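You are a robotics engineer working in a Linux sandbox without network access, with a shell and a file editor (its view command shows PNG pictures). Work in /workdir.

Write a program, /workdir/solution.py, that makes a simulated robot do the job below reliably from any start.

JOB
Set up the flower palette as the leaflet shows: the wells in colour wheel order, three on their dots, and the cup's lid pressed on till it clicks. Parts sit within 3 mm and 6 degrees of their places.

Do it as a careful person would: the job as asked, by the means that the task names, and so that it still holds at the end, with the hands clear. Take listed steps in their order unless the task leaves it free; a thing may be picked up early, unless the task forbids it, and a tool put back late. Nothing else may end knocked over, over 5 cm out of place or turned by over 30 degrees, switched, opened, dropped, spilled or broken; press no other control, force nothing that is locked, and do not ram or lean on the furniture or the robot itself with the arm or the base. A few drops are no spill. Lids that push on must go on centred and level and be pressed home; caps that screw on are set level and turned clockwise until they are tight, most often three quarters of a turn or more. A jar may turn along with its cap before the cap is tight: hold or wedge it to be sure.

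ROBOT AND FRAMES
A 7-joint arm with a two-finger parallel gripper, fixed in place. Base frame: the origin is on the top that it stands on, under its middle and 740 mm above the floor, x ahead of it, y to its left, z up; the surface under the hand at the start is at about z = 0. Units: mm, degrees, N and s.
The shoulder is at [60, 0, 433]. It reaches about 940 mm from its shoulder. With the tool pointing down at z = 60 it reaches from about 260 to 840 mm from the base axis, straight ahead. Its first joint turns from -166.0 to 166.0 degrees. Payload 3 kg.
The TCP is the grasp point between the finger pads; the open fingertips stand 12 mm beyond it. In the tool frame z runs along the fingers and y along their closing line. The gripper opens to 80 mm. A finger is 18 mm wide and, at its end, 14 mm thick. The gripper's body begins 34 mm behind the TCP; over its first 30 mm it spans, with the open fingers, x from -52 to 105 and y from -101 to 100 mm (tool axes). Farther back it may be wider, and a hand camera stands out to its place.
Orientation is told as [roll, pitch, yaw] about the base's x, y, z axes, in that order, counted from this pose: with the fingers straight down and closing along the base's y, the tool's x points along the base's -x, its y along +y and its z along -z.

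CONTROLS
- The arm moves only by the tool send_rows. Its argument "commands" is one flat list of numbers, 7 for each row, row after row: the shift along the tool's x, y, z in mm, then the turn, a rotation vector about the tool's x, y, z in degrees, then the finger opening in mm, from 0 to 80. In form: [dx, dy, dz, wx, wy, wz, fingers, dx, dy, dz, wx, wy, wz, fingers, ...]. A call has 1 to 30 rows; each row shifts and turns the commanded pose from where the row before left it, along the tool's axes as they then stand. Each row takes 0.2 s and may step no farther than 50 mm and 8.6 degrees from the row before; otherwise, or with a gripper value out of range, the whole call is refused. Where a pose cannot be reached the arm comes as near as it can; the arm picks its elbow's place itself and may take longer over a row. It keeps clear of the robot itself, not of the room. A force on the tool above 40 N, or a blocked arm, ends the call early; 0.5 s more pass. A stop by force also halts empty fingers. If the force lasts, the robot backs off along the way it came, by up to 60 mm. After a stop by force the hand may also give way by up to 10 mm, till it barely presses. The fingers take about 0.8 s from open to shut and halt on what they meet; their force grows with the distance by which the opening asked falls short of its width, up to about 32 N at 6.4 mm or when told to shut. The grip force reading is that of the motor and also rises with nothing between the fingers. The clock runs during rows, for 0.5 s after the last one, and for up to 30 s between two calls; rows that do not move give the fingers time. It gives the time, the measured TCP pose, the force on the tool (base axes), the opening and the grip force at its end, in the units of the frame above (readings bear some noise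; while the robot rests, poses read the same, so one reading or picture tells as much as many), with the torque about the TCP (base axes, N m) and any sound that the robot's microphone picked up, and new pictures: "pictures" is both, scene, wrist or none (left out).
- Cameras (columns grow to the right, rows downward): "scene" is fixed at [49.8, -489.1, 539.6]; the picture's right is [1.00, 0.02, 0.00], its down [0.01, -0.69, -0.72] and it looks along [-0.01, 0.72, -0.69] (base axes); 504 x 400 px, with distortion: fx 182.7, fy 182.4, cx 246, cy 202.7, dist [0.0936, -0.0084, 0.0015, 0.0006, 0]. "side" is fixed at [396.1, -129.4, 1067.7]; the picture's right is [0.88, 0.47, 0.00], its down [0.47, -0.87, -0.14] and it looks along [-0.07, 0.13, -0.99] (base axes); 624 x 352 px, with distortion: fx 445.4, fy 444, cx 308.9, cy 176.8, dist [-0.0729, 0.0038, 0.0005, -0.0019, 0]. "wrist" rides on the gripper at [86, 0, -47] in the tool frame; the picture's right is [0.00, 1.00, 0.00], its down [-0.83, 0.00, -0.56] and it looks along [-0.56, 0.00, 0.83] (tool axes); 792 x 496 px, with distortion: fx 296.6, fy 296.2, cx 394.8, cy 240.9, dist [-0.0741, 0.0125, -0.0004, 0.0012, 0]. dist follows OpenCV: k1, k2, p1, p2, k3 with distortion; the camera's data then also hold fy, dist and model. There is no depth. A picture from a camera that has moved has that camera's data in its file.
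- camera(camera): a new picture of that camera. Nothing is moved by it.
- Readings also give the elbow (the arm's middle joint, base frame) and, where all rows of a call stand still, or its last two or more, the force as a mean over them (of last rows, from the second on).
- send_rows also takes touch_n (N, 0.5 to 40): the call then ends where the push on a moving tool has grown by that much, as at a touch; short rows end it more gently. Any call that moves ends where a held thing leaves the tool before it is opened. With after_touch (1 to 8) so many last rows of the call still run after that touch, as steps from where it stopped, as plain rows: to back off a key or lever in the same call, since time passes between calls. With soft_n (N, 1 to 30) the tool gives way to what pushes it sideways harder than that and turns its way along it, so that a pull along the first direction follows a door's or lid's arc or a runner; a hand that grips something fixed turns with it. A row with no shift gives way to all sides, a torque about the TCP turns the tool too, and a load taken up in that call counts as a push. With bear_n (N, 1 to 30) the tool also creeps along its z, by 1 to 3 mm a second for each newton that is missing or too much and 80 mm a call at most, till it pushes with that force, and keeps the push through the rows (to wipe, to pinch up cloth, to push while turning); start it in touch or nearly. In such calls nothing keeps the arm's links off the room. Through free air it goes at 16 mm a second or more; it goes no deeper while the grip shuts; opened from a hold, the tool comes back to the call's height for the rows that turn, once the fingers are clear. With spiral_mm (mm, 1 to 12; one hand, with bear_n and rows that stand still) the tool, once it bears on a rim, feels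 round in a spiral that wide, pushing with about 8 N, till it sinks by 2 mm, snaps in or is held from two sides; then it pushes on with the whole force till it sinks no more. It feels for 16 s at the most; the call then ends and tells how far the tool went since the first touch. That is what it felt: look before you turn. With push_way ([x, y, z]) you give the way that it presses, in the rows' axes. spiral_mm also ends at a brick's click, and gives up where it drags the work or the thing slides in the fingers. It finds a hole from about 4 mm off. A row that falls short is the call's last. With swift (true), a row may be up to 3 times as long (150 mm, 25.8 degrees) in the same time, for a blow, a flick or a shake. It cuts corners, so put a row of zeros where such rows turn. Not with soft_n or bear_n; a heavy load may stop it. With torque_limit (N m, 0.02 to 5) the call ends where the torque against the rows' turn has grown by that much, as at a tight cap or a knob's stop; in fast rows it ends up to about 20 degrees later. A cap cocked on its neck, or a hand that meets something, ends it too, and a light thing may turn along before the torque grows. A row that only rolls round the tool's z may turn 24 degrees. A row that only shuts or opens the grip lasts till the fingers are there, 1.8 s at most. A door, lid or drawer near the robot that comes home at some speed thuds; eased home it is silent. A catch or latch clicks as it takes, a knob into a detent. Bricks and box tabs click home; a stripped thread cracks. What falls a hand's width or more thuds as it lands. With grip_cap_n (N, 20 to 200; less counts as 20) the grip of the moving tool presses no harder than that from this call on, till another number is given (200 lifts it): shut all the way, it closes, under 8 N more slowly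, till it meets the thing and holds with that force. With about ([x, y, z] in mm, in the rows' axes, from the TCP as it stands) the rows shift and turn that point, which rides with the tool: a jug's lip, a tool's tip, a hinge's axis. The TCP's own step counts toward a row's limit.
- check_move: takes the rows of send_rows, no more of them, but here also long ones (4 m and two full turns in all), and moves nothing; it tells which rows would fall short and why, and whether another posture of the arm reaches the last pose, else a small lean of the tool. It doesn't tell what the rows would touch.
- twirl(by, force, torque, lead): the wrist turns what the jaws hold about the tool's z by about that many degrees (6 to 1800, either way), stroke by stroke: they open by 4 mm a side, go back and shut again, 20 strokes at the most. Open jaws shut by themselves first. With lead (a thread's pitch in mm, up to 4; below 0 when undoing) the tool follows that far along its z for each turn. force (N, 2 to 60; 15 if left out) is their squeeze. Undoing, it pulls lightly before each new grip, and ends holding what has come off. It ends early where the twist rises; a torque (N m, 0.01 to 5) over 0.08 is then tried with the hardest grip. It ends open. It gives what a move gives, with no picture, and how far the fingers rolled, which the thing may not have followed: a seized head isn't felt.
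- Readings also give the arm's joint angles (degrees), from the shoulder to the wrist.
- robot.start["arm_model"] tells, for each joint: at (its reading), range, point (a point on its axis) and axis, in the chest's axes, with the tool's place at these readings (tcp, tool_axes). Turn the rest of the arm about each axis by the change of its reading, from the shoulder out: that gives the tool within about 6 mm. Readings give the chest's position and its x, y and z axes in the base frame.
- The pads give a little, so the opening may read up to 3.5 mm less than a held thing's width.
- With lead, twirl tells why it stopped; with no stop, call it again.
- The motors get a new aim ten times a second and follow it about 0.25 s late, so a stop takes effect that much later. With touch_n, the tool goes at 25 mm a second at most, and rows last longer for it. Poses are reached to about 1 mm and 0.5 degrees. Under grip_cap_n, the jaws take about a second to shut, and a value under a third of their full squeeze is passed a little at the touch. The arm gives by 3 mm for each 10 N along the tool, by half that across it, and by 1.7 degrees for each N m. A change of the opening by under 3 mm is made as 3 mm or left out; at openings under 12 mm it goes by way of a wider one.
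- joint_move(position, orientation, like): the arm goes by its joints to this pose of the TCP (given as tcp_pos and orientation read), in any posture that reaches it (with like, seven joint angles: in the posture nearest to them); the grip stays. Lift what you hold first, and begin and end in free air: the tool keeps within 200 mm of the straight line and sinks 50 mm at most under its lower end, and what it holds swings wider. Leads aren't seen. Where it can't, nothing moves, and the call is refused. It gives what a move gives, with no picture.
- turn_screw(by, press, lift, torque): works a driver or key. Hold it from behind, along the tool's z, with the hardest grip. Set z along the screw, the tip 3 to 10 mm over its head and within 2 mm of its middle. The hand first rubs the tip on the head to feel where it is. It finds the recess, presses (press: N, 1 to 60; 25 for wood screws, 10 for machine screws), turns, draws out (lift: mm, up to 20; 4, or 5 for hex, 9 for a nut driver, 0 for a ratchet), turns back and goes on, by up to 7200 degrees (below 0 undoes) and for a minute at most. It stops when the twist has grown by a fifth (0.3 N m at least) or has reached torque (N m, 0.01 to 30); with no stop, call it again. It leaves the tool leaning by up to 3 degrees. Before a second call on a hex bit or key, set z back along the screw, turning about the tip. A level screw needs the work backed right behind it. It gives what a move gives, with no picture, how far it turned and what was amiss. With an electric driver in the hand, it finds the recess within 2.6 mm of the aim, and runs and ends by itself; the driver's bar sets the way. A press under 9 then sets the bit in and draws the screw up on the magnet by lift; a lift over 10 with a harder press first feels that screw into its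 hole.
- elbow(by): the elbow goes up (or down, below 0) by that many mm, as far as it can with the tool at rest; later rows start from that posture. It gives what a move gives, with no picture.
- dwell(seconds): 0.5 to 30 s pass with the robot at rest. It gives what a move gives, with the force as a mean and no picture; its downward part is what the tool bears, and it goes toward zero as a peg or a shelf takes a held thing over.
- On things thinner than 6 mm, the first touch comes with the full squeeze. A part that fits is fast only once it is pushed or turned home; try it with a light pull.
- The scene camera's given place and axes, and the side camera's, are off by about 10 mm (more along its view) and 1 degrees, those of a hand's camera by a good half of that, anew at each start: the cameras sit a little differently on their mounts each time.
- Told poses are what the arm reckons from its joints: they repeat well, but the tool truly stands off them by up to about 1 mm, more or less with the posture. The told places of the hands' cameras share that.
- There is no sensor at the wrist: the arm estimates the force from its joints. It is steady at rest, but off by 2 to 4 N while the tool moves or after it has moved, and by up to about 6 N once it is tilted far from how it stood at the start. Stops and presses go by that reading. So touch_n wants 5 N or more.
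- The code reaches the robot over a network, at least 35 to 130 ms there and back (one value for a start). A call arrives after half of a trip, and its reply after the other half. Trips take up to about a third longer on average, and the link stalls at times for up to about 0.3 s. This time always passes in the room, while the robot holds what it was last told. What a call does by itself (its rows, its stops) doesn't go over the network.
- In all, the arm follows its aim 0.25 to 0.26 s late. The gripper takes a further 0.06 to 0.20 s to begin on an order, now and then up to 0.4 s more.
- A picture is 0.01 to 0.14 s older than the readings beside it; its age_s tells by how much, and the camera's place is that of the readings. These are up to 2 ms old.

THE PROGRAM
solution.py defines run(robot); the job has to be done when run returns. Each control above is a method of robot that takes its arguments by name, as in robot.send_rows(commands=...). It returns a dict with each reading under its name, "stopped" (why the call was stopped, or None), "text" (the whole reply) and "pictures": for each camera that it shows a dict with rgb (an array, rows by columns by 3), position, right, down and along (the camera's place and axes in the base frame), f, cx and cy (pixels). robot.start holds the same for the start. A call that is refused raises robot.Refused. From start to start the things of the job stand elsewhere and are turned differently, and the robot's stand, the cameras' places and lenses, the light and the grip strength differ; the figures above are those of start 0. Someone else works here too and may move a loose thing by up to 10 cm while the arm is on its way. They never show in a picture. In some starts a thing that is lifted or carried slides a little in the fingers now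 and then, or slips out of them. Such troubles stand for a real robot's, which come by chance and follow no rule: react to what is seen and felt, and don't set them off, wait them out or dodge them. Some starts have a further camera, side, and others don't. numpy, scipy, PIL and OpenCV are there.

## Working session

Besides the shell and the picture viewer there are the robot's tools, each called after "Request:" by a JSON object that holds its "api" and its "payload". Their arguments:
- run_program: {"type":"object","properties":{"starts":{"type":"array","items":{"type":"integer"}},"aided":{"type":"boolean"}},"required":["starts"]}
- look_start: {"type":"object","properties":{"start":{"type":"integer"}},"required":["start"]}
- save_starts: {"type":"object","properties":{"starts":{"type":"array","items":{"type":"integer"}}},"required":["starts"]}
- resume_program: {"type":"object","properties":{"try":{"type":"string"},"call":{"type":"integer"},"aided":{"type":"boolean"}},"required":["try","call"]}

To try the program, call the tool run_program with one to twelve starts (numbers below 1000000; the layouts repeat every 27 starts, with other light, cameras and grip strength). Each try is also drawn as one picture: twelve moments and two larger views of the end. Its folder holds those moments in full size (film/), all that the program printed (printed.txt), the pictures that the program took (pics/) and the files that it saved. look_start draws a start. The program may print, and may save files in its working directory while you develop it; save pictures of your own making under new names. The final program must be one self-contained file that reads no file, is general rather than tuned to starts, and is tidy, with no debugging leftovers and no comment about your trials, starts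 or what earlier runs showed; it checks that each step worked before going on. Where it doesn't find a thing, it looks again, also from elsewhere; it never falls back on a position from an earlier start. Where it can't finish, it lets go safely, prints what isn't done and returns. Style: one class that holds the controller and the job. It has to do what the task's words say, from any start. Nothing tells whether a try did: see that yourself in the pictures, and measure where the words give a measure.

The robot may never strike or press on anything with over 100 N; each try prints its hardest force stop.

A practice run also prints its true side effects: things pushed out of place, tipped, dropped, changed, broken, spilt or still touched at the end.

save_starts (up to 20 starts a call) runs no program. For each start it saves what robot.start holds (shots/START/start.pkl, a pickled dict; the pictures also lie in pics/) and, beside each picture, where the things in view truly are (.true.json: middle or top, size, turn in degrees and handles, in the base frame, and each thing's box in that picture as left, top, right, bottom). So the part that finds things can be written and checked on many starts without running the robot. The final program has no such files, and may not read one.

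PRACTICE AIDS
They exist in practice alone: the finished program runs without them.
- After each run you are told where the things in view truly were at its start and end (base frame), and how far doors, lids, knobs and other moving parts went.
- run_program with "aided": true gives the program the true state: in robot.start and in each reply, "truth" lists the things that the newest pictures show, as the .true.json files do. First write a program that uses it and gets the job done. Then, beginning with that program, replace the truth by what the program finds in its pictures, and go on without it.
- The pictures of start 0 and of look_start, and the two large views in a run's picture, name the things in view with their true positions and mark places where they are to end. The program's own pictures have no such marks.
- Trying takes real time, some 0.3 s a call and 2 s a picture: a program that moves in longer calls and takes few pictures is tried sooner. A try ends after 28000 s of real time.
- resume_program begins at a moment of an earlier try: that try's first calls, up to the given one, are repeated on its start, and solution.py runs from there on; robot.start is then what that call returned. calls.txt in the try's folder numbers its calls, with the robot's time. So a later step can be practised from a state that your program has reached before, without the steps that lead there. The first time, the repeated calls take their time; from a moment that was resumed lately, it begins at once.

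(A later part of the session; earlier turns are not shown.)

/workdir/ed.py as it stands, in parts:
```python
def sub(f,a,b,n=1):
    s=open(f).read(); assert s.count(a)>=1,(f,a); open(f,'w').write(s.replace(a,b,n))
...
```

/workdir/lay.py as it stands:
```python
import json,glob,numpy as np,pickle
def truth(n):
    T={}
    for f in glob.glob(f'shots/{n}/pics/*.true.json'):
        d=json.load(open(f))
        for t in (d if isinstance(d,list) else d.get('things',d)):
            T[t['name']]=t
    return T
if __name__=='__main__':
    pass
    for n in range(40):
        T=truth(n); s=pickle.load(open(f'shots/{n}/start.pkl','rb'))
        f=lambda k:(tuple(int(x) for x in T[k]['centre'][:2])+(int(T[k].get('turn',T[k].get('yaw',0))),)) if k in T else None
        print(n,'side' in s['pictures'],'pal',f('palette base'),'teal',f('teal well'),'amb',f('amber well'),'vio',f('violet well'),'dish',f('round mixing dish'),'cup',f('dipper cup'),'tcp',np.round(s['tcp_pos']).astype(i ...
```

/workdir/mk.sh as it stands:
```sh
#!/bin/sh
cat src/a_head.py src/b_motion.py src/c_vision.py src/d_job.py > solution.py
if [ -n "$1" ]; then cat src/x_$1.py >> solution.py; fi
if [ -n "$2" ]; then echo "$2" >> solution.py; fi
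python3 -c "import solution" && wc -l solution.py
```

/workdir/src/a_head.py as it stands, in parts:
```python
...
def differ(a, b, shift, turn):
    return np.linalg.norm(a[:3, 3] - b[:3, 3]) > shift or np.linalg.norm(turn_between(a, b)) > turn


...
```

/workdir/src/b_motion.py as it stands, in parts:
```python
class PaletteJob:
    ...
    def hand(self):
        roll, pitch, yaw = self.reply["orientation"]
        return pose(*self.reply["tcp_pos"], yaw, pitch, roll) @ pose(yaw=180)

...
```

```bash
cd /workdir; sed -n 1,270p src/d_job.py
```

```text
    # Looking about.

    def look_at(self, place, distance, yaws=range(0, 360, 40)):
        """A picture of this place from that far off, or None if the camera can't get there."""
        hands = []
        for yaw, lean in itertools.product(yaws, (10, 27)):
            hand = pose(yaw=yaw, pitch=-lean)
            eye = place + distance * hand[:3, :3] @ (0.45, 0, 0.89)
            if not self.hidden(eye, place[None], self.stand + self.furniture, 5)[0]:
                hands.append(shifted(hand, eye - hand[:3, :3] @ CAMERA))
        return self.look() if self.go_to(hands) else None

    def furnish(self, foot):
        self.furniture = [(foot, self.solid(block)) for block in [LEAFLET] + KEEP_OUT]

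    def find_palette(self):
        """Sweep round with the arm drawn in until the three dots show."""
        x, y = (self.hand()[:3, 3] - SHOULDER)[:2]
        for bearing in (np.degrees(np.arctan2(y, x)), 0, 40, -40, 20, -20, 80, -80, 120, -120):
            if self.go_to([pose(*SHOULDER[:2], yaw=bearing) @ pose(260, 0, 300, 180, -15)]):
                view = self.look()
                found = self.dots(view)
                if found:
                    self.parts["palette"] = found[0]
                    return view, found[1]
        raise RuntimeError("the palette was not found")

    def survey(self):
        """Find the palette, the camera's seat on its mount and the leaflet. Returns the views taken."""
        sightings = [self.find_palette()]
        palette = self.parts["palette"]
        self.furnish(palette @ pose(145))
        views = ((180, 0, 280), (180, 130, 240), (110, 0, 230), (180, -130, 240), (250, 0, 230),
                 (150, 90, 300), (210, -90, 300), (180, 0, 200), (180, 0, 330))
        for turn, aside, distance in views:
            place, yaws = placed(palette, np.array([0, aside, 14])), heading(palette) + turn + np.array([-15, 0, 15])
            view = self.look_at(place, distance, yaws) if len(sightings) < 6 else None
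            found = view and self.dots(view)
            if found:
                sightings.append((view, found[1]))
        self.calibrate(sightings)
        views = [view for view, _ in sightings]
        floor = np.concatenate([self.colours(view, self.parts["palette"], circle(35), 14) for view in views])
        self.white = np.median(floor / floor.mean(1, keepdims=True), 0)
        self.furnish(self.leaflet_foot(views))
        return views

    def scan(self, view, names):
        """Note those of the parts that are not yet known and show in this picture."""
        for name in names:
            if name not in self.parts:
                frame, quality = self.spot(view, name)
                if quality:
                    self.parts[name] = frame

    def search(self, names, last_seen=None):
        """Look at one place after another till these parts are known, round where they were last seen first."""
        grid = box((0, -220, -440), (300, -300, 100, -100, 500, -500), (20,))
        places = placed(self.parts["palette"], grid[np.argsort(np.hypot(3 * grid[:, 0], np.abs(grid[:, 1]) - 300))])
        if last_seen is not None:
            places = np.r_[level(last_seen[:2, 3] + np.r_[[(0, 0)], circle(90, 4)], 20), places]
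        for index, place in enumerate(places):
            if all(name in self.parts for name in names):
                break
            view = self.look_at(place, 260, np.arange(0, 360, 60) + 25 * index)
            if view:
                self.scan(view, names)

    def measure(self, view, name):
        """Renew a part's pose from a picture, and that of all that sits on the palette with the palette's."""
        old = self.parts[name]
        new, quality = self.match(view, name, upright(old), (3, 3, 2, 3, 0.5, 0.5))
        if quality < (0.3 if name == "palette" else 0.52):
            elsewhere, rival = self.spot(view, name)
            if rival > quality + 0.03:
                new, quality = elsewhere, rival
        if quality:
            for moved in {name} | (self.home if name == "palette" else set()):
                self.parts[moved] = new @ np.linalg.inv(old) @ self.parts[moved]
        return quality > 0

    def measure_grip(self, view):
        """Renew the held part's pose in the hand; a big slide counts only if it suits the picture better."""
        name, known, best = self.held.name, self.hand() @ self.held.grip, 0.0
        squash = np.diag([1, min(self.reply["grip_width"] / 16.9, 1) if name == "lid" else 1, 1, 1])
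        wide = (5, 3, 4, 10, 8, 3)
        trials = [(pose(), spread) for spread in ((0.6, 0.6, 0.05, 0.4, 0.1, 0.1), (2, 1, 2, 1.5, 3, 0.5), wide)]
        trials += [(pose(z=z, pitch=tilt), (3, 1, 2, 1.5, 4, 1)) for z in (-6, -12) for tilt in (0, 14, -14)]
        trials += [(pose(yaw=yaw), wide) for yaw in (18, -18)]
        for index, (slide, spread) in enumerate(trials):
            if index > 2 and best > 0.45:
                break
            frame, quality = self.match(view, name, known @ slide @ squash, spread)
            frame = known @ slide @ np.linalg.inv(known @ slide @ squash) @ frame
            if quality > best + 0.03 and (not best or differ(frame, self.hand() @ self.held.grip, 2, 3)):
                best, self.held.grip = quality, np.linalg.inv(self.hand()) @ frame
        self.held.seen = best > 0

    # Planning. A load is a part as it sits in the hand; a way leads the hand to it and back.

    def loads(self, name, askew=False):
        """The grips for a part. Those askew take a well across its slanting sides, only to move it."""
        height, width, release = HOLDS[self.kind(name)][:3]
        if name not in PAINTS:
            turns, leans = (0,), (0,) if name == "lid" else (0, 20)
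        elif askew:
            turns, leans = [turn + flip for turn in (0, 25, -25, 45, -45, 70, -70, 90) for flip in (0, 180)], (0, 30, -25)
        else:
            turns, leans = (0, 180), (0, 12, -10, 24, -16, 30, 35)
        for turn, lean in itertools.product(turns, leans):
            sine, cosine = np.sin(np.radians(lean)), np.cos(np.radians(lean))
            hand = pose(yaw=turn) @ pose(-6 * sine, 0, height + 12 * cosine + 9 * abs(sine), pitch=-lean)
            load = SimpleNamespace(
                name=name, width=width, opening=width + 16, release=release, cost=1.5 * abs(lean), seen=False)
            if name in PAINTS and turn % 180:
                load.width = np.ptp(PETAL @ hand[:2, 1])
                load.opening = load.release = load.width + 14
                load.cost += 60
            elif name in PAINTS:
                hand = shifted(hand, (9,))
                if name in self.parts and not differ(self.parts[name], self.target(name), 10, 15):
                    load.opening = release + 2
            load.grip = np.linalg.inv(hand)
            yield load

    def target(self, name):
        support, seat = STEPS[name]
        return upright(self.parts[support] @ seat)

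    def turned(self, name, frame):
        """The poses that are as good as this one for the part."""
        return [frame] if name in PAINTS else [frame @ pose(yaw=yaw) for yaw in range(0, 360, 30)]

    def way_to(self, load, frame, opening, spare=-4.0):
        """How the hand gets to a part at this pose, with the postures it may begin from, or None."""
        hand = frame @ np.linalg.inv(load.grip)
        above = shifted(hand, (0, 0, HOLDS[self.kind(load.name)].rise))
        descent, things = np.linspace(hand, above, 3), self.things(load.name)
        room = self.hand_room(descent, opening, load).min()
        if room < spare or self.low_room(descent, opening, things).min() < min(spare / 2, 0):
            return None
        ways, limits = self.stand[0][1]
        away = ways[(ways[:, :2] @ hand[:2, 3] - limits - 1000 * np.abs(ways[:, 2])).argmax(), :2]
        low, low_cost = self.postures(hand, 0)
        for back, up in ((0, 28), (25, 28), (50, 28), (0, 60), (80, 28), (50, 5), (90, 5)) if len(low) else ():
            hover = shifted(above, (*back * away, up))
            path = np.linspace(above, hover, 5)[1:]
            eye, top = placed(hover, CAMERA), frame[None, :3, 3] + (0, 0, 20)
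            if (self.hand_room(path, opening, load).min() > spare and self.low_room(path, opening, things, load).min() > 3
                    and not self.hidden(eye, top, self.stand[:1], 4)[0]):
                high, high_cost = self.postures(hover, 9 + 2 * min(len(self.failed), 4))
                if len(high):
                    break
        else:
            return None
        change = np.abs(high[:, None] - low).max(2)
        cost = np.where(change < 30, low_cost + change, np.inf).min(1, initial=np.inf) + 0.5 * high_cost
        cost += 6 * max(12 - room, 0) + 0.2 * back
        best = np.argsort(cost)[:min(np.isfinite(cost).sum(), 80)]
        if not len(best):
            return None
        return SimpleNamespace(frame=frame, hand=hand, above=above, hover=hover, joints=high[best], cost=cost[best])

    def ways_to(self, load, frames, opening, spare=-4.0):
        return [way for way in (self.way_to(load, frame, opening, spare) for frame in frames) if way]

    def plan(self, name, sources, targets, spare, askew=False):
        """The best grip and way to take a part from one of the sources to one of the targets, or None."""
        best = None
        for load in self.loads(name, askew):
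            if best and load.cost + 40 > best.cost:
                continue
            takes = self.ways_to(load, sources, load.opening, spare)
            puts = self.ways_to(load, targets, load.release, spare) if takes else []
            for take, put in itertools.product(takes, puts):
                onward = (put.cost + 0.25 * np.abs(take.joints[:, None] - put.joints).sum(2)).min(1)
                cost = load.cost + take.cost + onward + 0.25 * np.abs(take.joints - self.joints()).sum(1)
                if not best or cost.min() < best.cost:
                    best = SimpleNamespace(cost=cost.min(), load=load, take=take, onward=onward, targets=targets)
        return best

    def spare_places(self, name):
        """Poses for a part where parts stood before."""
        radius = np.abs(BODIES[self.kind(name)][0][:, :2]).max()
        free = [spot for spot in self.spots if self.gaps(spot[:3, 3] + (0, 0, 5), self.things(name)) > radius + 8]
        return [spot @ pose(yaw=yaw) for spot in free[:2] + free[2:][-1:] for yaw in range(0, 360, 45)]

    def plan_step(self, name):
        """Plan to put a part in its place, or else first where it stands level and can be taken better."""
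        sources, targets = self.turned(name, upright(self.parts[name])), self.turned(name, self.target(name))
        cocked = not differ(sources[0], targets[0], 15, 180)
        for spare in (1.5, -1.5):
            plan = None if cocked else self.plan(name, sources, targets, spare)
            if not plan:
                loads = [load for load in self.loads(name) if self.ways_to(load, targets, load.release, spare)][:3]
                places = [place for place in self.spare_places(name)
                          if any(self.way_to(load, place, load.opening, 15) for load in loads)]
                plan = self.plan(name, sources, places[:6], spare, askew=True)
            if plan:
                return plan
        return None

    # Handling.

    def arrive(self, ways, onward=0.0):
        """Travel to the start of the handiest way that the arm can follow to its end, and return that way."""
        for _ in range(4):
            options = []
            for way in ways:
                cost = way.cost + onward + 0.25 * np.abs(way.joints - self.joints()).sum(1)
                cost += sum(300 * (np.abs(way.joints - failed).max(1) < 20) for failed in self.failed)
                options.append((cost.min(), way.joints[cost.argmin()], way))
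            if not options:
                break
            _, joints, way = min(options, key=lambda option: option[0])
            if self.travel(joints) and self.reachable(way.above, way.hand):
                return way
            self.failed.append(joints)
        raise RuntimeError("the arm can't get there")

    def go_back(self):
        way, self.way_back = self.way_back, []
        if way:
            self.glide(*way, step=12)

    def lose(self, name, last_seen):
        """Search for a part that is not where it was, and for all that may have moved along on its tray."""
        self.go_back()
        if name == "palette":
            view = self.look_at(last_seen[:3, 3], 300)
            return view and self.measure(view, name)
        self.home.discard(name)
        lost = [other for other in STEPS if other == name or other in self.parts and other not in self.home
                and not differ(self.parts[other], last_seen, 260, 180) and not (self.held and self.held.name == other)]
        self.parts = {other: frame for other, frame in self.parts.items() if other not in lost}
        self.forget_spots(last_seen, 260)
        self.search(lost, last_seen)

    def forget_spots(self, frame, radius):
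        self.spots = [spot for spot in self.spots if differ(spot, frame, radius, 180)] or self.spots

    def take(self, plan):
        """Pick a part up as planned."""
        load, way, name = plan.load, plan.take, plan.load.name
        self.parts[name] = way.frame
        self.fingers(load.opening)
        self.arrive([way], plan.onward)
        for near in (False, True):
            seen = self.measure(self.look(), name)
            if not (seen or near) or differ(self.parts[name], way.frame, 20, 180):
                self.lose(name, way.frame)
                raise RuntimeError(f"the {self.called(name)} was not where it had been")
            if name not in PAINTS:
                self.parts[name] = pose(*self.parts[name][:3, 3], heading(way.frame))
            frame = upright(self.parts[name])
            fresh = None if differ(frame, way.frame, 15, 12) else self.way_to(load, frame, load.opening)
            if not fresh:
                raise RuntimeError(f"the {self.called(name)} stands differently than it seemed")
            way = fresh
            if not near:
                self.way_back = [way.hover]
                self.glide(way.above, step=12)
        self.way_back = [way.above, way.hover]
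        self.glide(way.above, step=12)
        if not self.glide(way.hand, step=4, touch=7):
            if self.hand()[2, 3] > way.hand[2, 3] + 5:
                self.failed.append(self.joints())
                raise RuntimeError(f"the fingers met something above the {self.called(name)}")
            self.glide(shifted(self.aim, (0, 0, 1.5)))
```

```bash
cd /workdir; sed -n 271,510p src/d_job.py; cat src/x_log.py; cat sm.sh ed.py
```

```text
        self.fingers(0)
        if not 0.55 * load.width < self.reply["grip_width"] < load.width + 6:
            self.fingers(load.opening)
            raise RuntimeError(f"the fingers missed the {self.called(name)}")
        load.grip = shifted(load.grip, placed(np.linalg.inv(self.hand()), way.hand[:3, 3]) * (1, 0, 1))
        load.width, self.held = self.reply["grip_width"], load
        if way.frame[2, 3] < 8:
            self.spots.append(way.frame)
        self.go_back()
        taken = self.hand() @ load.grip
        self.measure_grip(self.look())
        lifted = self.hand() @ load.grip
        if taken[2, 3] - lifted[2, 3] > 5 or lifted[2, 2] < np.cos(np.radians(9)):
            raise RuntimeError(f"the {self.called(name)} has slid in the fingers")

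    def put(self, targets):
        """Set the held part down at one of these poses; if that is its place, by sight of what it goes on."""
        load, name = self.held, self.held.name
        support, final = STEPS[name][0], not differ(upright(targets[0]), self.target(name), 1, 180)
        way = self.arrive(self.ways_to(load, targets, load.release))
        for near in (False, True):
            view = self.look()
            self.measure_grip(view)
            frame = way.frame
            if final:
                if not self.measure(view, support) and not near:
                    self.lose(support, self.parts[support])
                    raise RuntimeError(f"the {support} was not where it had been")
                frame = self.target(name) if name in PAINTS else pose(*self.target(name)[:3, 3], heading(frame))
            fresh = self.way_to(load, frame, load.release)
            if not fresh or differ(fresh.hand, way.hand, 15, 12):
                raise RuntimeError(f"the way to the {self.called(name)}'s place has changed")
            way = fresh
            if not near:
                self.way_back = [way.hover]
                self.glide(way.above, step=12)
        self.way_back = [way.above, way.hover]
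        self.forget_spots(way.frame, 10)
        self.insert(way.hand, final)
        if final and name == "lid":
            self.press()
        self.release()
        self.go_back()
        return final

    def insert(self, goal, final):
        """Lower the held part till it bears. Where it stops on the rim of its seat, try a little aside."""
        clear = 5 + HOLDS[self.kind(self.held.name)].depth if final else 5 if self.held.seen else 16
        self.glide(shifted(goal, (0, 0, self.aim[2, 3] - goal[2, 3])))
        if not self.glide(shifted(goal, (0, 0, clear)), step=4, touch=9):
            raise RuntimeError("something is in the way below the hand")
        goal, rim = shifted(goal, 0.6 * (self.aim - self.hand())[:2, 3]), 0
        for aside in np.r_[[(0, 0)], circle(1.6, 6), [(0, 0)], circle(3, 10)]:
            if rim:
                self.glide(shifted(self.aim, (0, 0, 4)), shifted(goal, (*aside, rim + 4)))
            touched = not self.glide(shifted(goal, (*aside, -3.5)), step=1.5, touch=6)
            short = self.hand()[2, 3] - goal[2, 3]
            if not final or not touched or short < max(3.6, rim - 3.5):
                return
            rim = max(rim, short)
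        raise RuntimeError(f"the {self.called(self.held.name)} doesn't go into its seat")

    def press(self):
        """Press the lid on till it clicks."""
        for force in (20, 27, 32):
            self.glide(shifted(self.aim, (0, 0, -18)), step=1, touch=force)
            if self.clicked:
                return
        raise RuntimeError("the lid didn't click")

    def release(self):
        load, self.held = self.held, None
        self.parts[load.name] = self.hand() @ load.grip
        self.fingers(load.release)

    def sits(self, view, name):
        """Whether the picture shows the part sitting in its place."""
        if not view or not self.measure(view, STEPS[name][0]) or not self.measure(view, name):
            return False
        miss = np.linalg.inv(self.target(name)) @ self.parts[name]
        return np.hypot(*miss[:2, 3]) < 2.5 and abs(miss[2, 3]) < 2.5 and (name not in PAINTS or abs(heading(miss)) < 4.5)

    def confirm(self, view, name):
        """Note whether the part is in its place, with a second look from elsewhere if it seems not to be."""
        if name == "lid" and self.clicked or self.sits(view, name) or self.sits(
                self.look_at(self.target(name)[:3, 3] + (0, 0, 20), 160), name):
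            self.home.add(name)
            self.parts[name] = self.target(name)
        else:
            self.home.discard(name)

    def review(self):
        """Look the palette over, and look closer where a well doesn't show its paint in its place."""
        view = self.look_at(self.parts["palette"][:3, 3], 260)
        for name in PAINTS if view else ():
            if name in self.home and not self.looks_right(view, name, self.target(name)):
                self.confirm(None, name)

    def set_aside(self):
        if self.held:
            self.put(self.spare_places(self.held.name))

    def bring(self, name):
        """Make one attempt to bring a part to its place. Returns whether there is no more to be done for it."""
        self.set_aside()
        if name not in self.parts:
            self.search([name])
        if name in self.home or name not in self.parts or STEPS[name][0] not in self.home | {"palette"}:
            return True
        plan = self.plan_step(name)
        if not plan:
            print(f"The hand has no way to take the {self.called(name)} to its place.")
            return True
        self.take(plan)
        if self.put(plan.targets):
            self.confirm(self.look(), name)
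        else:
            self.measure(self.look(), name)
        return name in self.home

    def attempt(self, step, *arguments):
        """Do a step; where it doesn't work, say why and draw the hand back."""
        try:
            return step(*arguments)
        except (RuntimeError, self.robot.Refused) as trouble:
            print(f"A step didn't work: {trouble}.")
        try:
            self.go_back()
        except RuntimeError as trouble:
            print(f"On the way back, {trouble}.")

    def install(self, name):
        """Bring a part to its place, starting afresh whenever a step doesn't work."""
        self.failed = []
        for _ in range(7):
            if self.attempt(self.bring, name):
                return

    # Making room: the hand can't reach seats that lie close to the robot's stand.

    def in_reach(self, palette, name, spare):
        """Whether a well could be put on the palette at this pose, after those that come before it."""
        before = list(STEPS)[:list(STEPS).index(name)]
        parts, self.parts = self.parts, {"palette": palette, **{other: palette @ STEPS[other][1] for other in before}}
        found = any(self.way_to(load, self.target(name), load.release, spare) for load in self.loads(name))
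        self.parts = parts
        return found

    def free_shifts(self, views):
        """The palette's shifts over bare table, least first, each with what it gains in distance from the stand."""
        centre = self.parts["palette"][:3, 3]
        for size in range(10, 43, 4):
            for shift in level(circle(size, 24), 0):
                gain = np.diff(self.gaps(centre + np.array([(0, 0, 85), shift + (0, 0, 85)]), self.stand[:1]))[0]
                rim = centre + shift + level(circle(133, 48), 0)
                rim = rim[np.linalg.norm(rim - centre, axis=1) > 141]
                if gain > 0.6 * size and self.gaps(rim, self.furniture).min() > 2 and self.bare(views, rim).mean() > 0.8:
                    yield gain, shift[:2]

    def best_shift(self, views):
        """The least shift of the palette that brings all its seats within reach, or else the best there is."""
        none, names = [(0, np.zeros(2))], list(PAINTS)
        shifts = none + list(self.free_shifts(views))
        for spare, options in ((4, none), (12, shifts), (7, shifts), (4, shifts)):
            for _, shift in options:
                moved = shifted(self.parts["palette"], shift)
                worst = next((name for name in names if not self.in_reach(moved, name, spare)), None)
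                if worst is None:
                    return shift
                names.insert(0, names.pop(names.index(worst)))
        return max(shifts, key=lambda option: option[0])[1]

    def draw_palette(self, shift):
        """Take the palette by the web between two seats on the leading side, ease its weight and slide it along."""
        palette, way = self.parts["palette"], shift / np.linalg.norm(shift)
        pull = shift + 3.5 * way
        hands = [palette @ pose(yaw=bearing) @ pose(89.3, 0, 27.7, 180) for bearing in range(15, 360, 30)]
        self.fingers(28)
        if not self.go_to([shifted(hand, (0, 0, 60)) for hand in hands if -hand[:2, 0] @ way > 0.8
                           and self.hand_room([hand, shifted(hand, pull)], 28).min() > 2]):
            return
        above = self.aim
        if not self.measure(self.look(), "palette") or differ(palette, self.parts["palette"], 8, 4):
            return
        above = upright(self.parts["palette"] @ np.linalg.inv(palette) @ above)
        hand = shifted(above, (0, 0, -60))
        if not self.reachable(hand, shifted(hand, pull)):
            return self.failed.append(self.joints())
        self.glide(above, shifted(hand, (0, 0, 8)), step=12)
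        if self.glide(hand, step=2, touch=7):
            self.fingers(0)
            if 14 < self.reply["grip_width"] < 22:
                self.glide(shifted(hand, (0, 0, 2.5)))
                self.glide(shifted(self.aim, pull), step=2, touch=22)
                self.parts["palette"] = shifted(self.parts["palette"], (self.hand() - hand)[:2, 3])
                self.glide(shifted(self.aim, (*(-3 * way), -1.5)))
            self.fingers(28)
        self.glide(shifted(self.aim, (0, 0, 60)), step=12)
        self.measure(self.look(), "palette")

    def make_room(self, views):
        """Slide the palette a little away from the stand if need be."""
        goal = self.parts["palette"][:2, 3] + self.best_shift(views)
        for _ in range(3):
            shift = goal - self.parts["palette"][:2, 3]
            if np.linalg.norm(shift) > 3:
                self.draw_palette(shift)

    def let_go(self):
        """Leave nothing in the hand, and the hand clear of the work."""
        for _ in range(2):
            self.attempt(self.set_aside)
        if self.held:
            for _ in range(4):
                if not self.glide(shifted(self.aim, (0, 0, -55)), step=2, touch=6):
                    break
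            self.release()
            self.glide(shifted(self.aim, (0, 0, 60)), step=12)

    def work(self):
        views = self.attempt(self.survey) or self.attempt(self.survey)
        if views:
            for view in reversed(views):
                self.scan(view, STEPS)
            self.attempt(self.search, STEPS)
            self.attempt(self.make_room, views)
            for names in (["dish", *PAINTS], STEPS, STEPS):
                if not self.home.issuperset(names):
                    for name in names:
                        self.install(name)
                    self.attempt(self.review)
        self.attempt(self.let_go)
        missing = [self.called(name) for name in STEPS if name not in self.home]
        print(f"Not in place: {', '.join(missing)}." if missing else "The palette is set up.")


def run(robot):
    PaletteJob(robot).work()


# ---- dev logging ----
import time, traceback
LOG = open("log.txt", "w")
NAMES = {'dish': 'round mixing dish', 'cup': 'dipper cup', 'lid': 'dipper lid', 'palette': 'palette base', **{n: n + ' well' for n in PAINTS}}
def fm(v, d=1): return '[' + ' '.join('%.*f' % (d, x) for x in np.ravel(v)) + ']'
def six(T): return fm(np.r_[T[:3, 3], Rotation.from_matrix(T[:3, :3]).as_euler('ZYX', degrees=True)])
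class Spy:
    def __init__(s, r): s.r = r; s.start = r.start; s.Refused = r.Refused; s.n = 0; s.truth = {}; s.note(r.start)
    def note(s, o): s.truth.update({t['name']: t for t in o.get('truth') or []})
    def __getattr__(s, k):
        def call(**a):
            s.n += 1
            try: o = getattr(s.r, k)(**a)
            except s.Refused as e:
                print(s.n, k, 'REFUSED', fm(a.get('position', 0), 0), fm(a.get('like', 0), 0), e, file=LOG, flush=True); raise
            s.note(o)
            if 'heard' in o['text']: print('HEARD', {x: o[x] for x in o if 'hear' in x or 'sound' in x}, file=LOG)
            if k == 'check_move':
                if 'fall short' in o['text']: print(s.n, 'check', o['text'][:300].replace('\n', ' '), file=LOG)
                return o
            extra = [l for l in o['text'].split('\n') if l.startswith(('heard', 'felt', 'spiral', 'it '))]
            if 'bear_n' in a: extra = [l for l in o['text'].split('\n') if ': [' not in l][3:]
            opt = {x: y for x, y in a.items() if x not in ('commands', 'position', 'orientation', 'like') and y != 'none'}
            print(' ', s.n, k[0], 't%.1f' % o['t'], fm(o['tcp_pos']), 'F', fm(o['wrist_force'], 0), 'w%.1f' % o['grip_width'], 'q', fm(o['joint angles'], 0), opt or '', (o['stopped'] or '').replace('the force on the tool changed by as much as was asked', 'touch').split('; the comm')[0][:200], extra or '', file=LOG, flush=True)
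            return o
        return call
ONLY = None
class Dev(PaletteJob):
    def install(s, name):
        if not ONLY or name in ONLY: super().install(name)
    def log(s, *a): print(*a, file=LOG, flush=True)
    def match(s, view, name, guess, spread):
        frame, q = super().match(view, name, guess, spread)
        if spread[3] != 6:
            t = s.robot.truth.get(NAMES[name]); e = ''
            if t: e = 'tilt %d ' % t['tilt'] + 'err ' + fm(np.r_[frame[:2, 3] - t['centre'][:2], frame[2, 3] - t['foot_top_z'][0], wrapped(heading(frame) - t['yaw'] - 90) * (name in PAINTS or name == 'palette')])
            s.log('    match', name, 'q%.2f' % q, 'd', six(np.linalg.inv(guess) @ frame), e)
        return frame, q
    states = []
    def look(s):
        v = super().look(); import copy
        s.states.append(copy.deepcopy(dict(n=s.robot.n, told=v.told, parts=s.parts, held=s.held and vars(s.held), reply={k: s.reply[k] for k in ('tcp_pos', 'orientation', 'grip_width', 'joint angles')}, mount=s.mount, white=s.white, foot=s.furniture and s.furniture[0][0], truth=s.robot.truth, home=s.home, caller=traceback.extract_stack()[-2].name)))
        return v
    def spot(s, view, name):
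        f, q = super().spot(view, name)
        if q: s.log('    spot', name, six(f), 'q%.2f' % q)
        return f, q
    def calibrate(s, x):
        super().calibrate(x); s.log('CAL', len(x), fm(s.mount, 2), six(s.parts['palette']))
    def furnish(s, f): super().furnish(f); s.log('FOOT', six(np.linalg.inv(s.parts['palette']) @ f), fm(s.white, 2))
    def best_shift(s, v): x = super().best_shift(v); s.log('SHIFT', fm(x)); return x
    def plan_step(s, name):
        t = time.process_time(); p = super().plan_step(name); p and s.log('PLAN', name, six(np.linalg.inv(p.load.grip)), 'cost %.0f' % p.cost, 'via' if differ(p.targets[0], s.target(name), 1, 180) else '', '%.1fs' % (time.process_time() - t)); return p
    def measure_grip(s, v):
        super().measure_grip(v); t = s.robot.truth.get(NAMES[s.held.name])
        s.log('    grip', six(np.linalg.inv(s.held.grip)), t and 'true-in-hand ' + fm(placed(np.linalg.inv(s.hand()), np.array(t['centre']))) + ' tilt %d' % t['tilt'])
    def insert(s, goal, *a):
        s.log('    goal', fm(goal[:3, 3]))
        try: super().insert(goal, *a)
        finally: s.log('INSERT', s.held and s.held.name, six(np.linalg.inv(upright(goal)) @ shifted(upright(goal), s.hand()[:3, 3] - goal[:3, 3])))
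    def sits(s, v, name):
        r = super().sits(v, name); s.log('HOME', name, r, six(np.linalg.inv(s.target(name)) @ s.parts[name]) if name in s.parts else None); return r
_print = print
def print(*a, **k):
    if not k: _print('!!', *a, file=LOG, flush=True)
    _print(*a, **k)
def run(robot):
    j = Dev(Spy(robot))
    try: j.work()
    except Exception: print(traceback.format_exc()[-900:])
    import pickle; pickle.dump(j.states, open('states.pkl', 'wb'))
    print('t', j.reply['t'], 'calls', j.robot.n)
#!/bin/sh
# compact summary of a run's log
python3 - "$@" <<'P'
import sys,re
for r in sys.argv[1:]:
    print('==',r); cur=''; taps=0
    for l in open(f'runs/{r}/log.txt'):
        l=l.rstrip()
        if l.startswith('PLAN'):
            if cur: print(cur)
            m=re.match(r'PLAN (.*) \[(.*)\] cost (\d+) (via)?',l); v=m[2].split(); cur=f'{m[1]}({v[3][:-2]},{v[4][:-2]}) c{m[3]} {m[4] or ""}'; taps=0
        elif "'touch_n': 6" in l: taps+=1
        elif l.startswith('INSERT'): cur+=' ins['+' '.join(l.split('[')[1].split()[:3])+']'+(f' TAPS{taps}' if taps>1 else '')
        elif l.startswith('HOME'):
            if 'False' in l: cur+=' NOT('+l[5:].replace(' False','')+')'
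        elif 'REFUSED' in l: cur+=' R'
        elif ' check ' in l: cur+=' CHK'
        elif l.startswith('HEARD'): cur+=' '+l.split("'")[3]
        elif l.startswith('!!'): cur+=' '+l
        elif l.startswith(('SHIFT','CAL')): print(l)
        elif 'passed its limit' in l or 'out of reach' in l or 'blocked' in l: cur+=' <'+l.split()[0]+' '+l.split('stopped in')[-1][:70]+'>'
    print(cur)
P
def sub(f,a,b,n=1):
    s=open(f).read(); assert s.count(a)>=1,(f,a); open(f,'w').write(s.replace(a,b,n))
B='src/b_motion.py'; C='src/c_vision.py'; D='src/d_job.py'; A='src/a_head.py'; X='src/x_log.py'
def between(f,a,b,new):
    s=open(f).read(); i=s.index(a); k=s.index(b,i); open(f,'w').write(s[:i]+new+s[k:])
```

```bash
cd /workdir; python3 - <<'P'
from ed import *
sub(D,'''            if quality > best + 0.03 and (not best or differ(frame, self.hand() @ self.held.grip, 2, 3)):
                best, self.held.grip = quality, np.linalg.inv(self.hand()) @ frame
''','''            if quality > best + (0.03 if differ(frame, self.hand() @ self.held.grip, 2, 3) else 0.1):
                self.held.grip = np.linalg.inv(self.hand()) @ frame
            best = max(best, quality)
''')
sub(D,'if final else 5 if self.held.seen else 16','if final else 9 if self.held.seen else 16')
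P
./mk.sh log; cat t33.py; cat t23.py; ls runs | tail -30
```

```text
1310 solution.py
exec(open('t23.py').read().split("if __name__")[0])
for run,ns in (('020_start10',(224,229,231)),('020_start6',(202,207)),('024_start10',(236,241)),('024_start12',(231,233,242,244,250,252))):
  S,P=states(run)
  for n in ns:
    i=[s['n'] for s in S].index(n); j,v=restore(run,S,P,i); t0=time.time(); j.measure_grip(v); T=j.hand()@j.held.grip
    t=S[i]['truth'][j.held.name+' well']; print(run,n,j.held.seen,(placed(T,np.array([0,0,10.]))-t['centre']).round(1),round(wrapped(heading(T)-t['yaw']-90),1),round(np.degrees(np.arccos(T[2,2]))),t['tilt'],'%.1fs'%(time.time()-t0))
exec(open('dev.py').read())
import os
def states(run):
    S=pickle.load(open(f'runs/{run}/states.pkl','rb'))
    P=sorted(glob.glob(f'runs/{run}/pics/*_wrist.png'))[1:]
    return S,[p[:-4] for p in P]
def restore(run,S,P,i):
    j=job(int(run.split('start')[1])%27); s=S[i]
    j.reply=dict(j.reply,**s['reply']); j.mount=s['mount']; j.white=s['white']; j.parts=s['parts']; j.home=s['home']
    j.held=SimpleNamespace(**s['held']) if s['held'] else None
    if s['foot'] is not None and len(s['foot']): j.furnish(s['foot'])
    return j,j.view(load(P[i]))
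def crop(j,v,p,r=45,size=400):
    c=j.project(v,np.array(p,float)[None])[0]; d=np.linalg.norm(j.eye(v)[:3,3]-p); R=int(r*296/d)
    im=np.exp(v.log)-12; M=np.array([[size/2/R,0,size/2-c[0]*size/2/R],[0,size/2/R,size/2-c[1]*size/2/R]])
    im=cv2.warpAffine(im,M,(size,size),flags=cv2.INTER_CUBIC); return np.clip((im/np.percentile(im,99))**.6*255,0,255).astype(np.uint8)
if __name__=='__main__':
    run='014_start3'; S,P=states(run); print(len(S),len(P)); ims=[]
    for i in range(len(S)-6,len(S)):
        j,v=restore(run,S,P,i); t=S[i]['truth']['dipper lid']; print(S[i]['n'],t); ims.append(crop(j,v,t['centre']))
    sheet(ims,3)
015_start19
016_start19
017_start19
018_start1
018_start19
018_start8
019_start1
019_start19
019_start8
020_start10
020_start11
020_start2
020_start4
020_start5
020_start6
020_start7
020_start9
021_start10
022_start10
023_start10
024_start10
024_start12
024_start13
024_start14
024_start15
024_start19
024_start4
024_start5
025_start19
026_start19
```

```bash
cd /workdir; python3 t33.py; python3 mock.py 16 2>&1 | tail -5
```

```text
020_start10 224 True [ 1.4 -1.  -0.9] -0.0 4 0 0.1s
020_start10 229 True [-0.4 -0.9  7.2] 0.8 4 0 0.2s
020_start10 231 True [ 1.7 -0.2 -0.4] 1.7 4 0 0.1s
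020_start6 202 True [ 1.  -0.8  0.7] -0.1 0 0 0.1s
020_start6 207 True [ 2.1 -0.   1.8] -1.0 6 0 0.1s
024_start10 236 True [ 0.8 -1.1 -0.9] 0.3 3 0 0.1s
024_start10 241 True [ 3.  -1.1 -2.7] -0.0 4 0 0.2s
024_start12 231 True [ 2.3 -0.8  2.7] -0.4 8 14 0.1s
024_start12 233 True [ 1.3 -1.1  1.8] 0.1 10 14 0.1s
024_start12 242 True [1.2 0.2 2. ] 0.5 3 5 0.1s
024_start12 244 True [1.2 0.2 1. ] 0.5 4 5 0.1s
024_start12 250 True [ 2.3 -0.6  0.8] 0.1 1 1 0.1s
024_start12 252 True [ 2.2 -0.6  1.3] 0.2 1 1 0.1s
== 16
The palette is set up.
  t 503 calls 337 pics 134 cpu 15 ['cal6', 'amber:via(135,30)', 'teal:via(155,30)']
```

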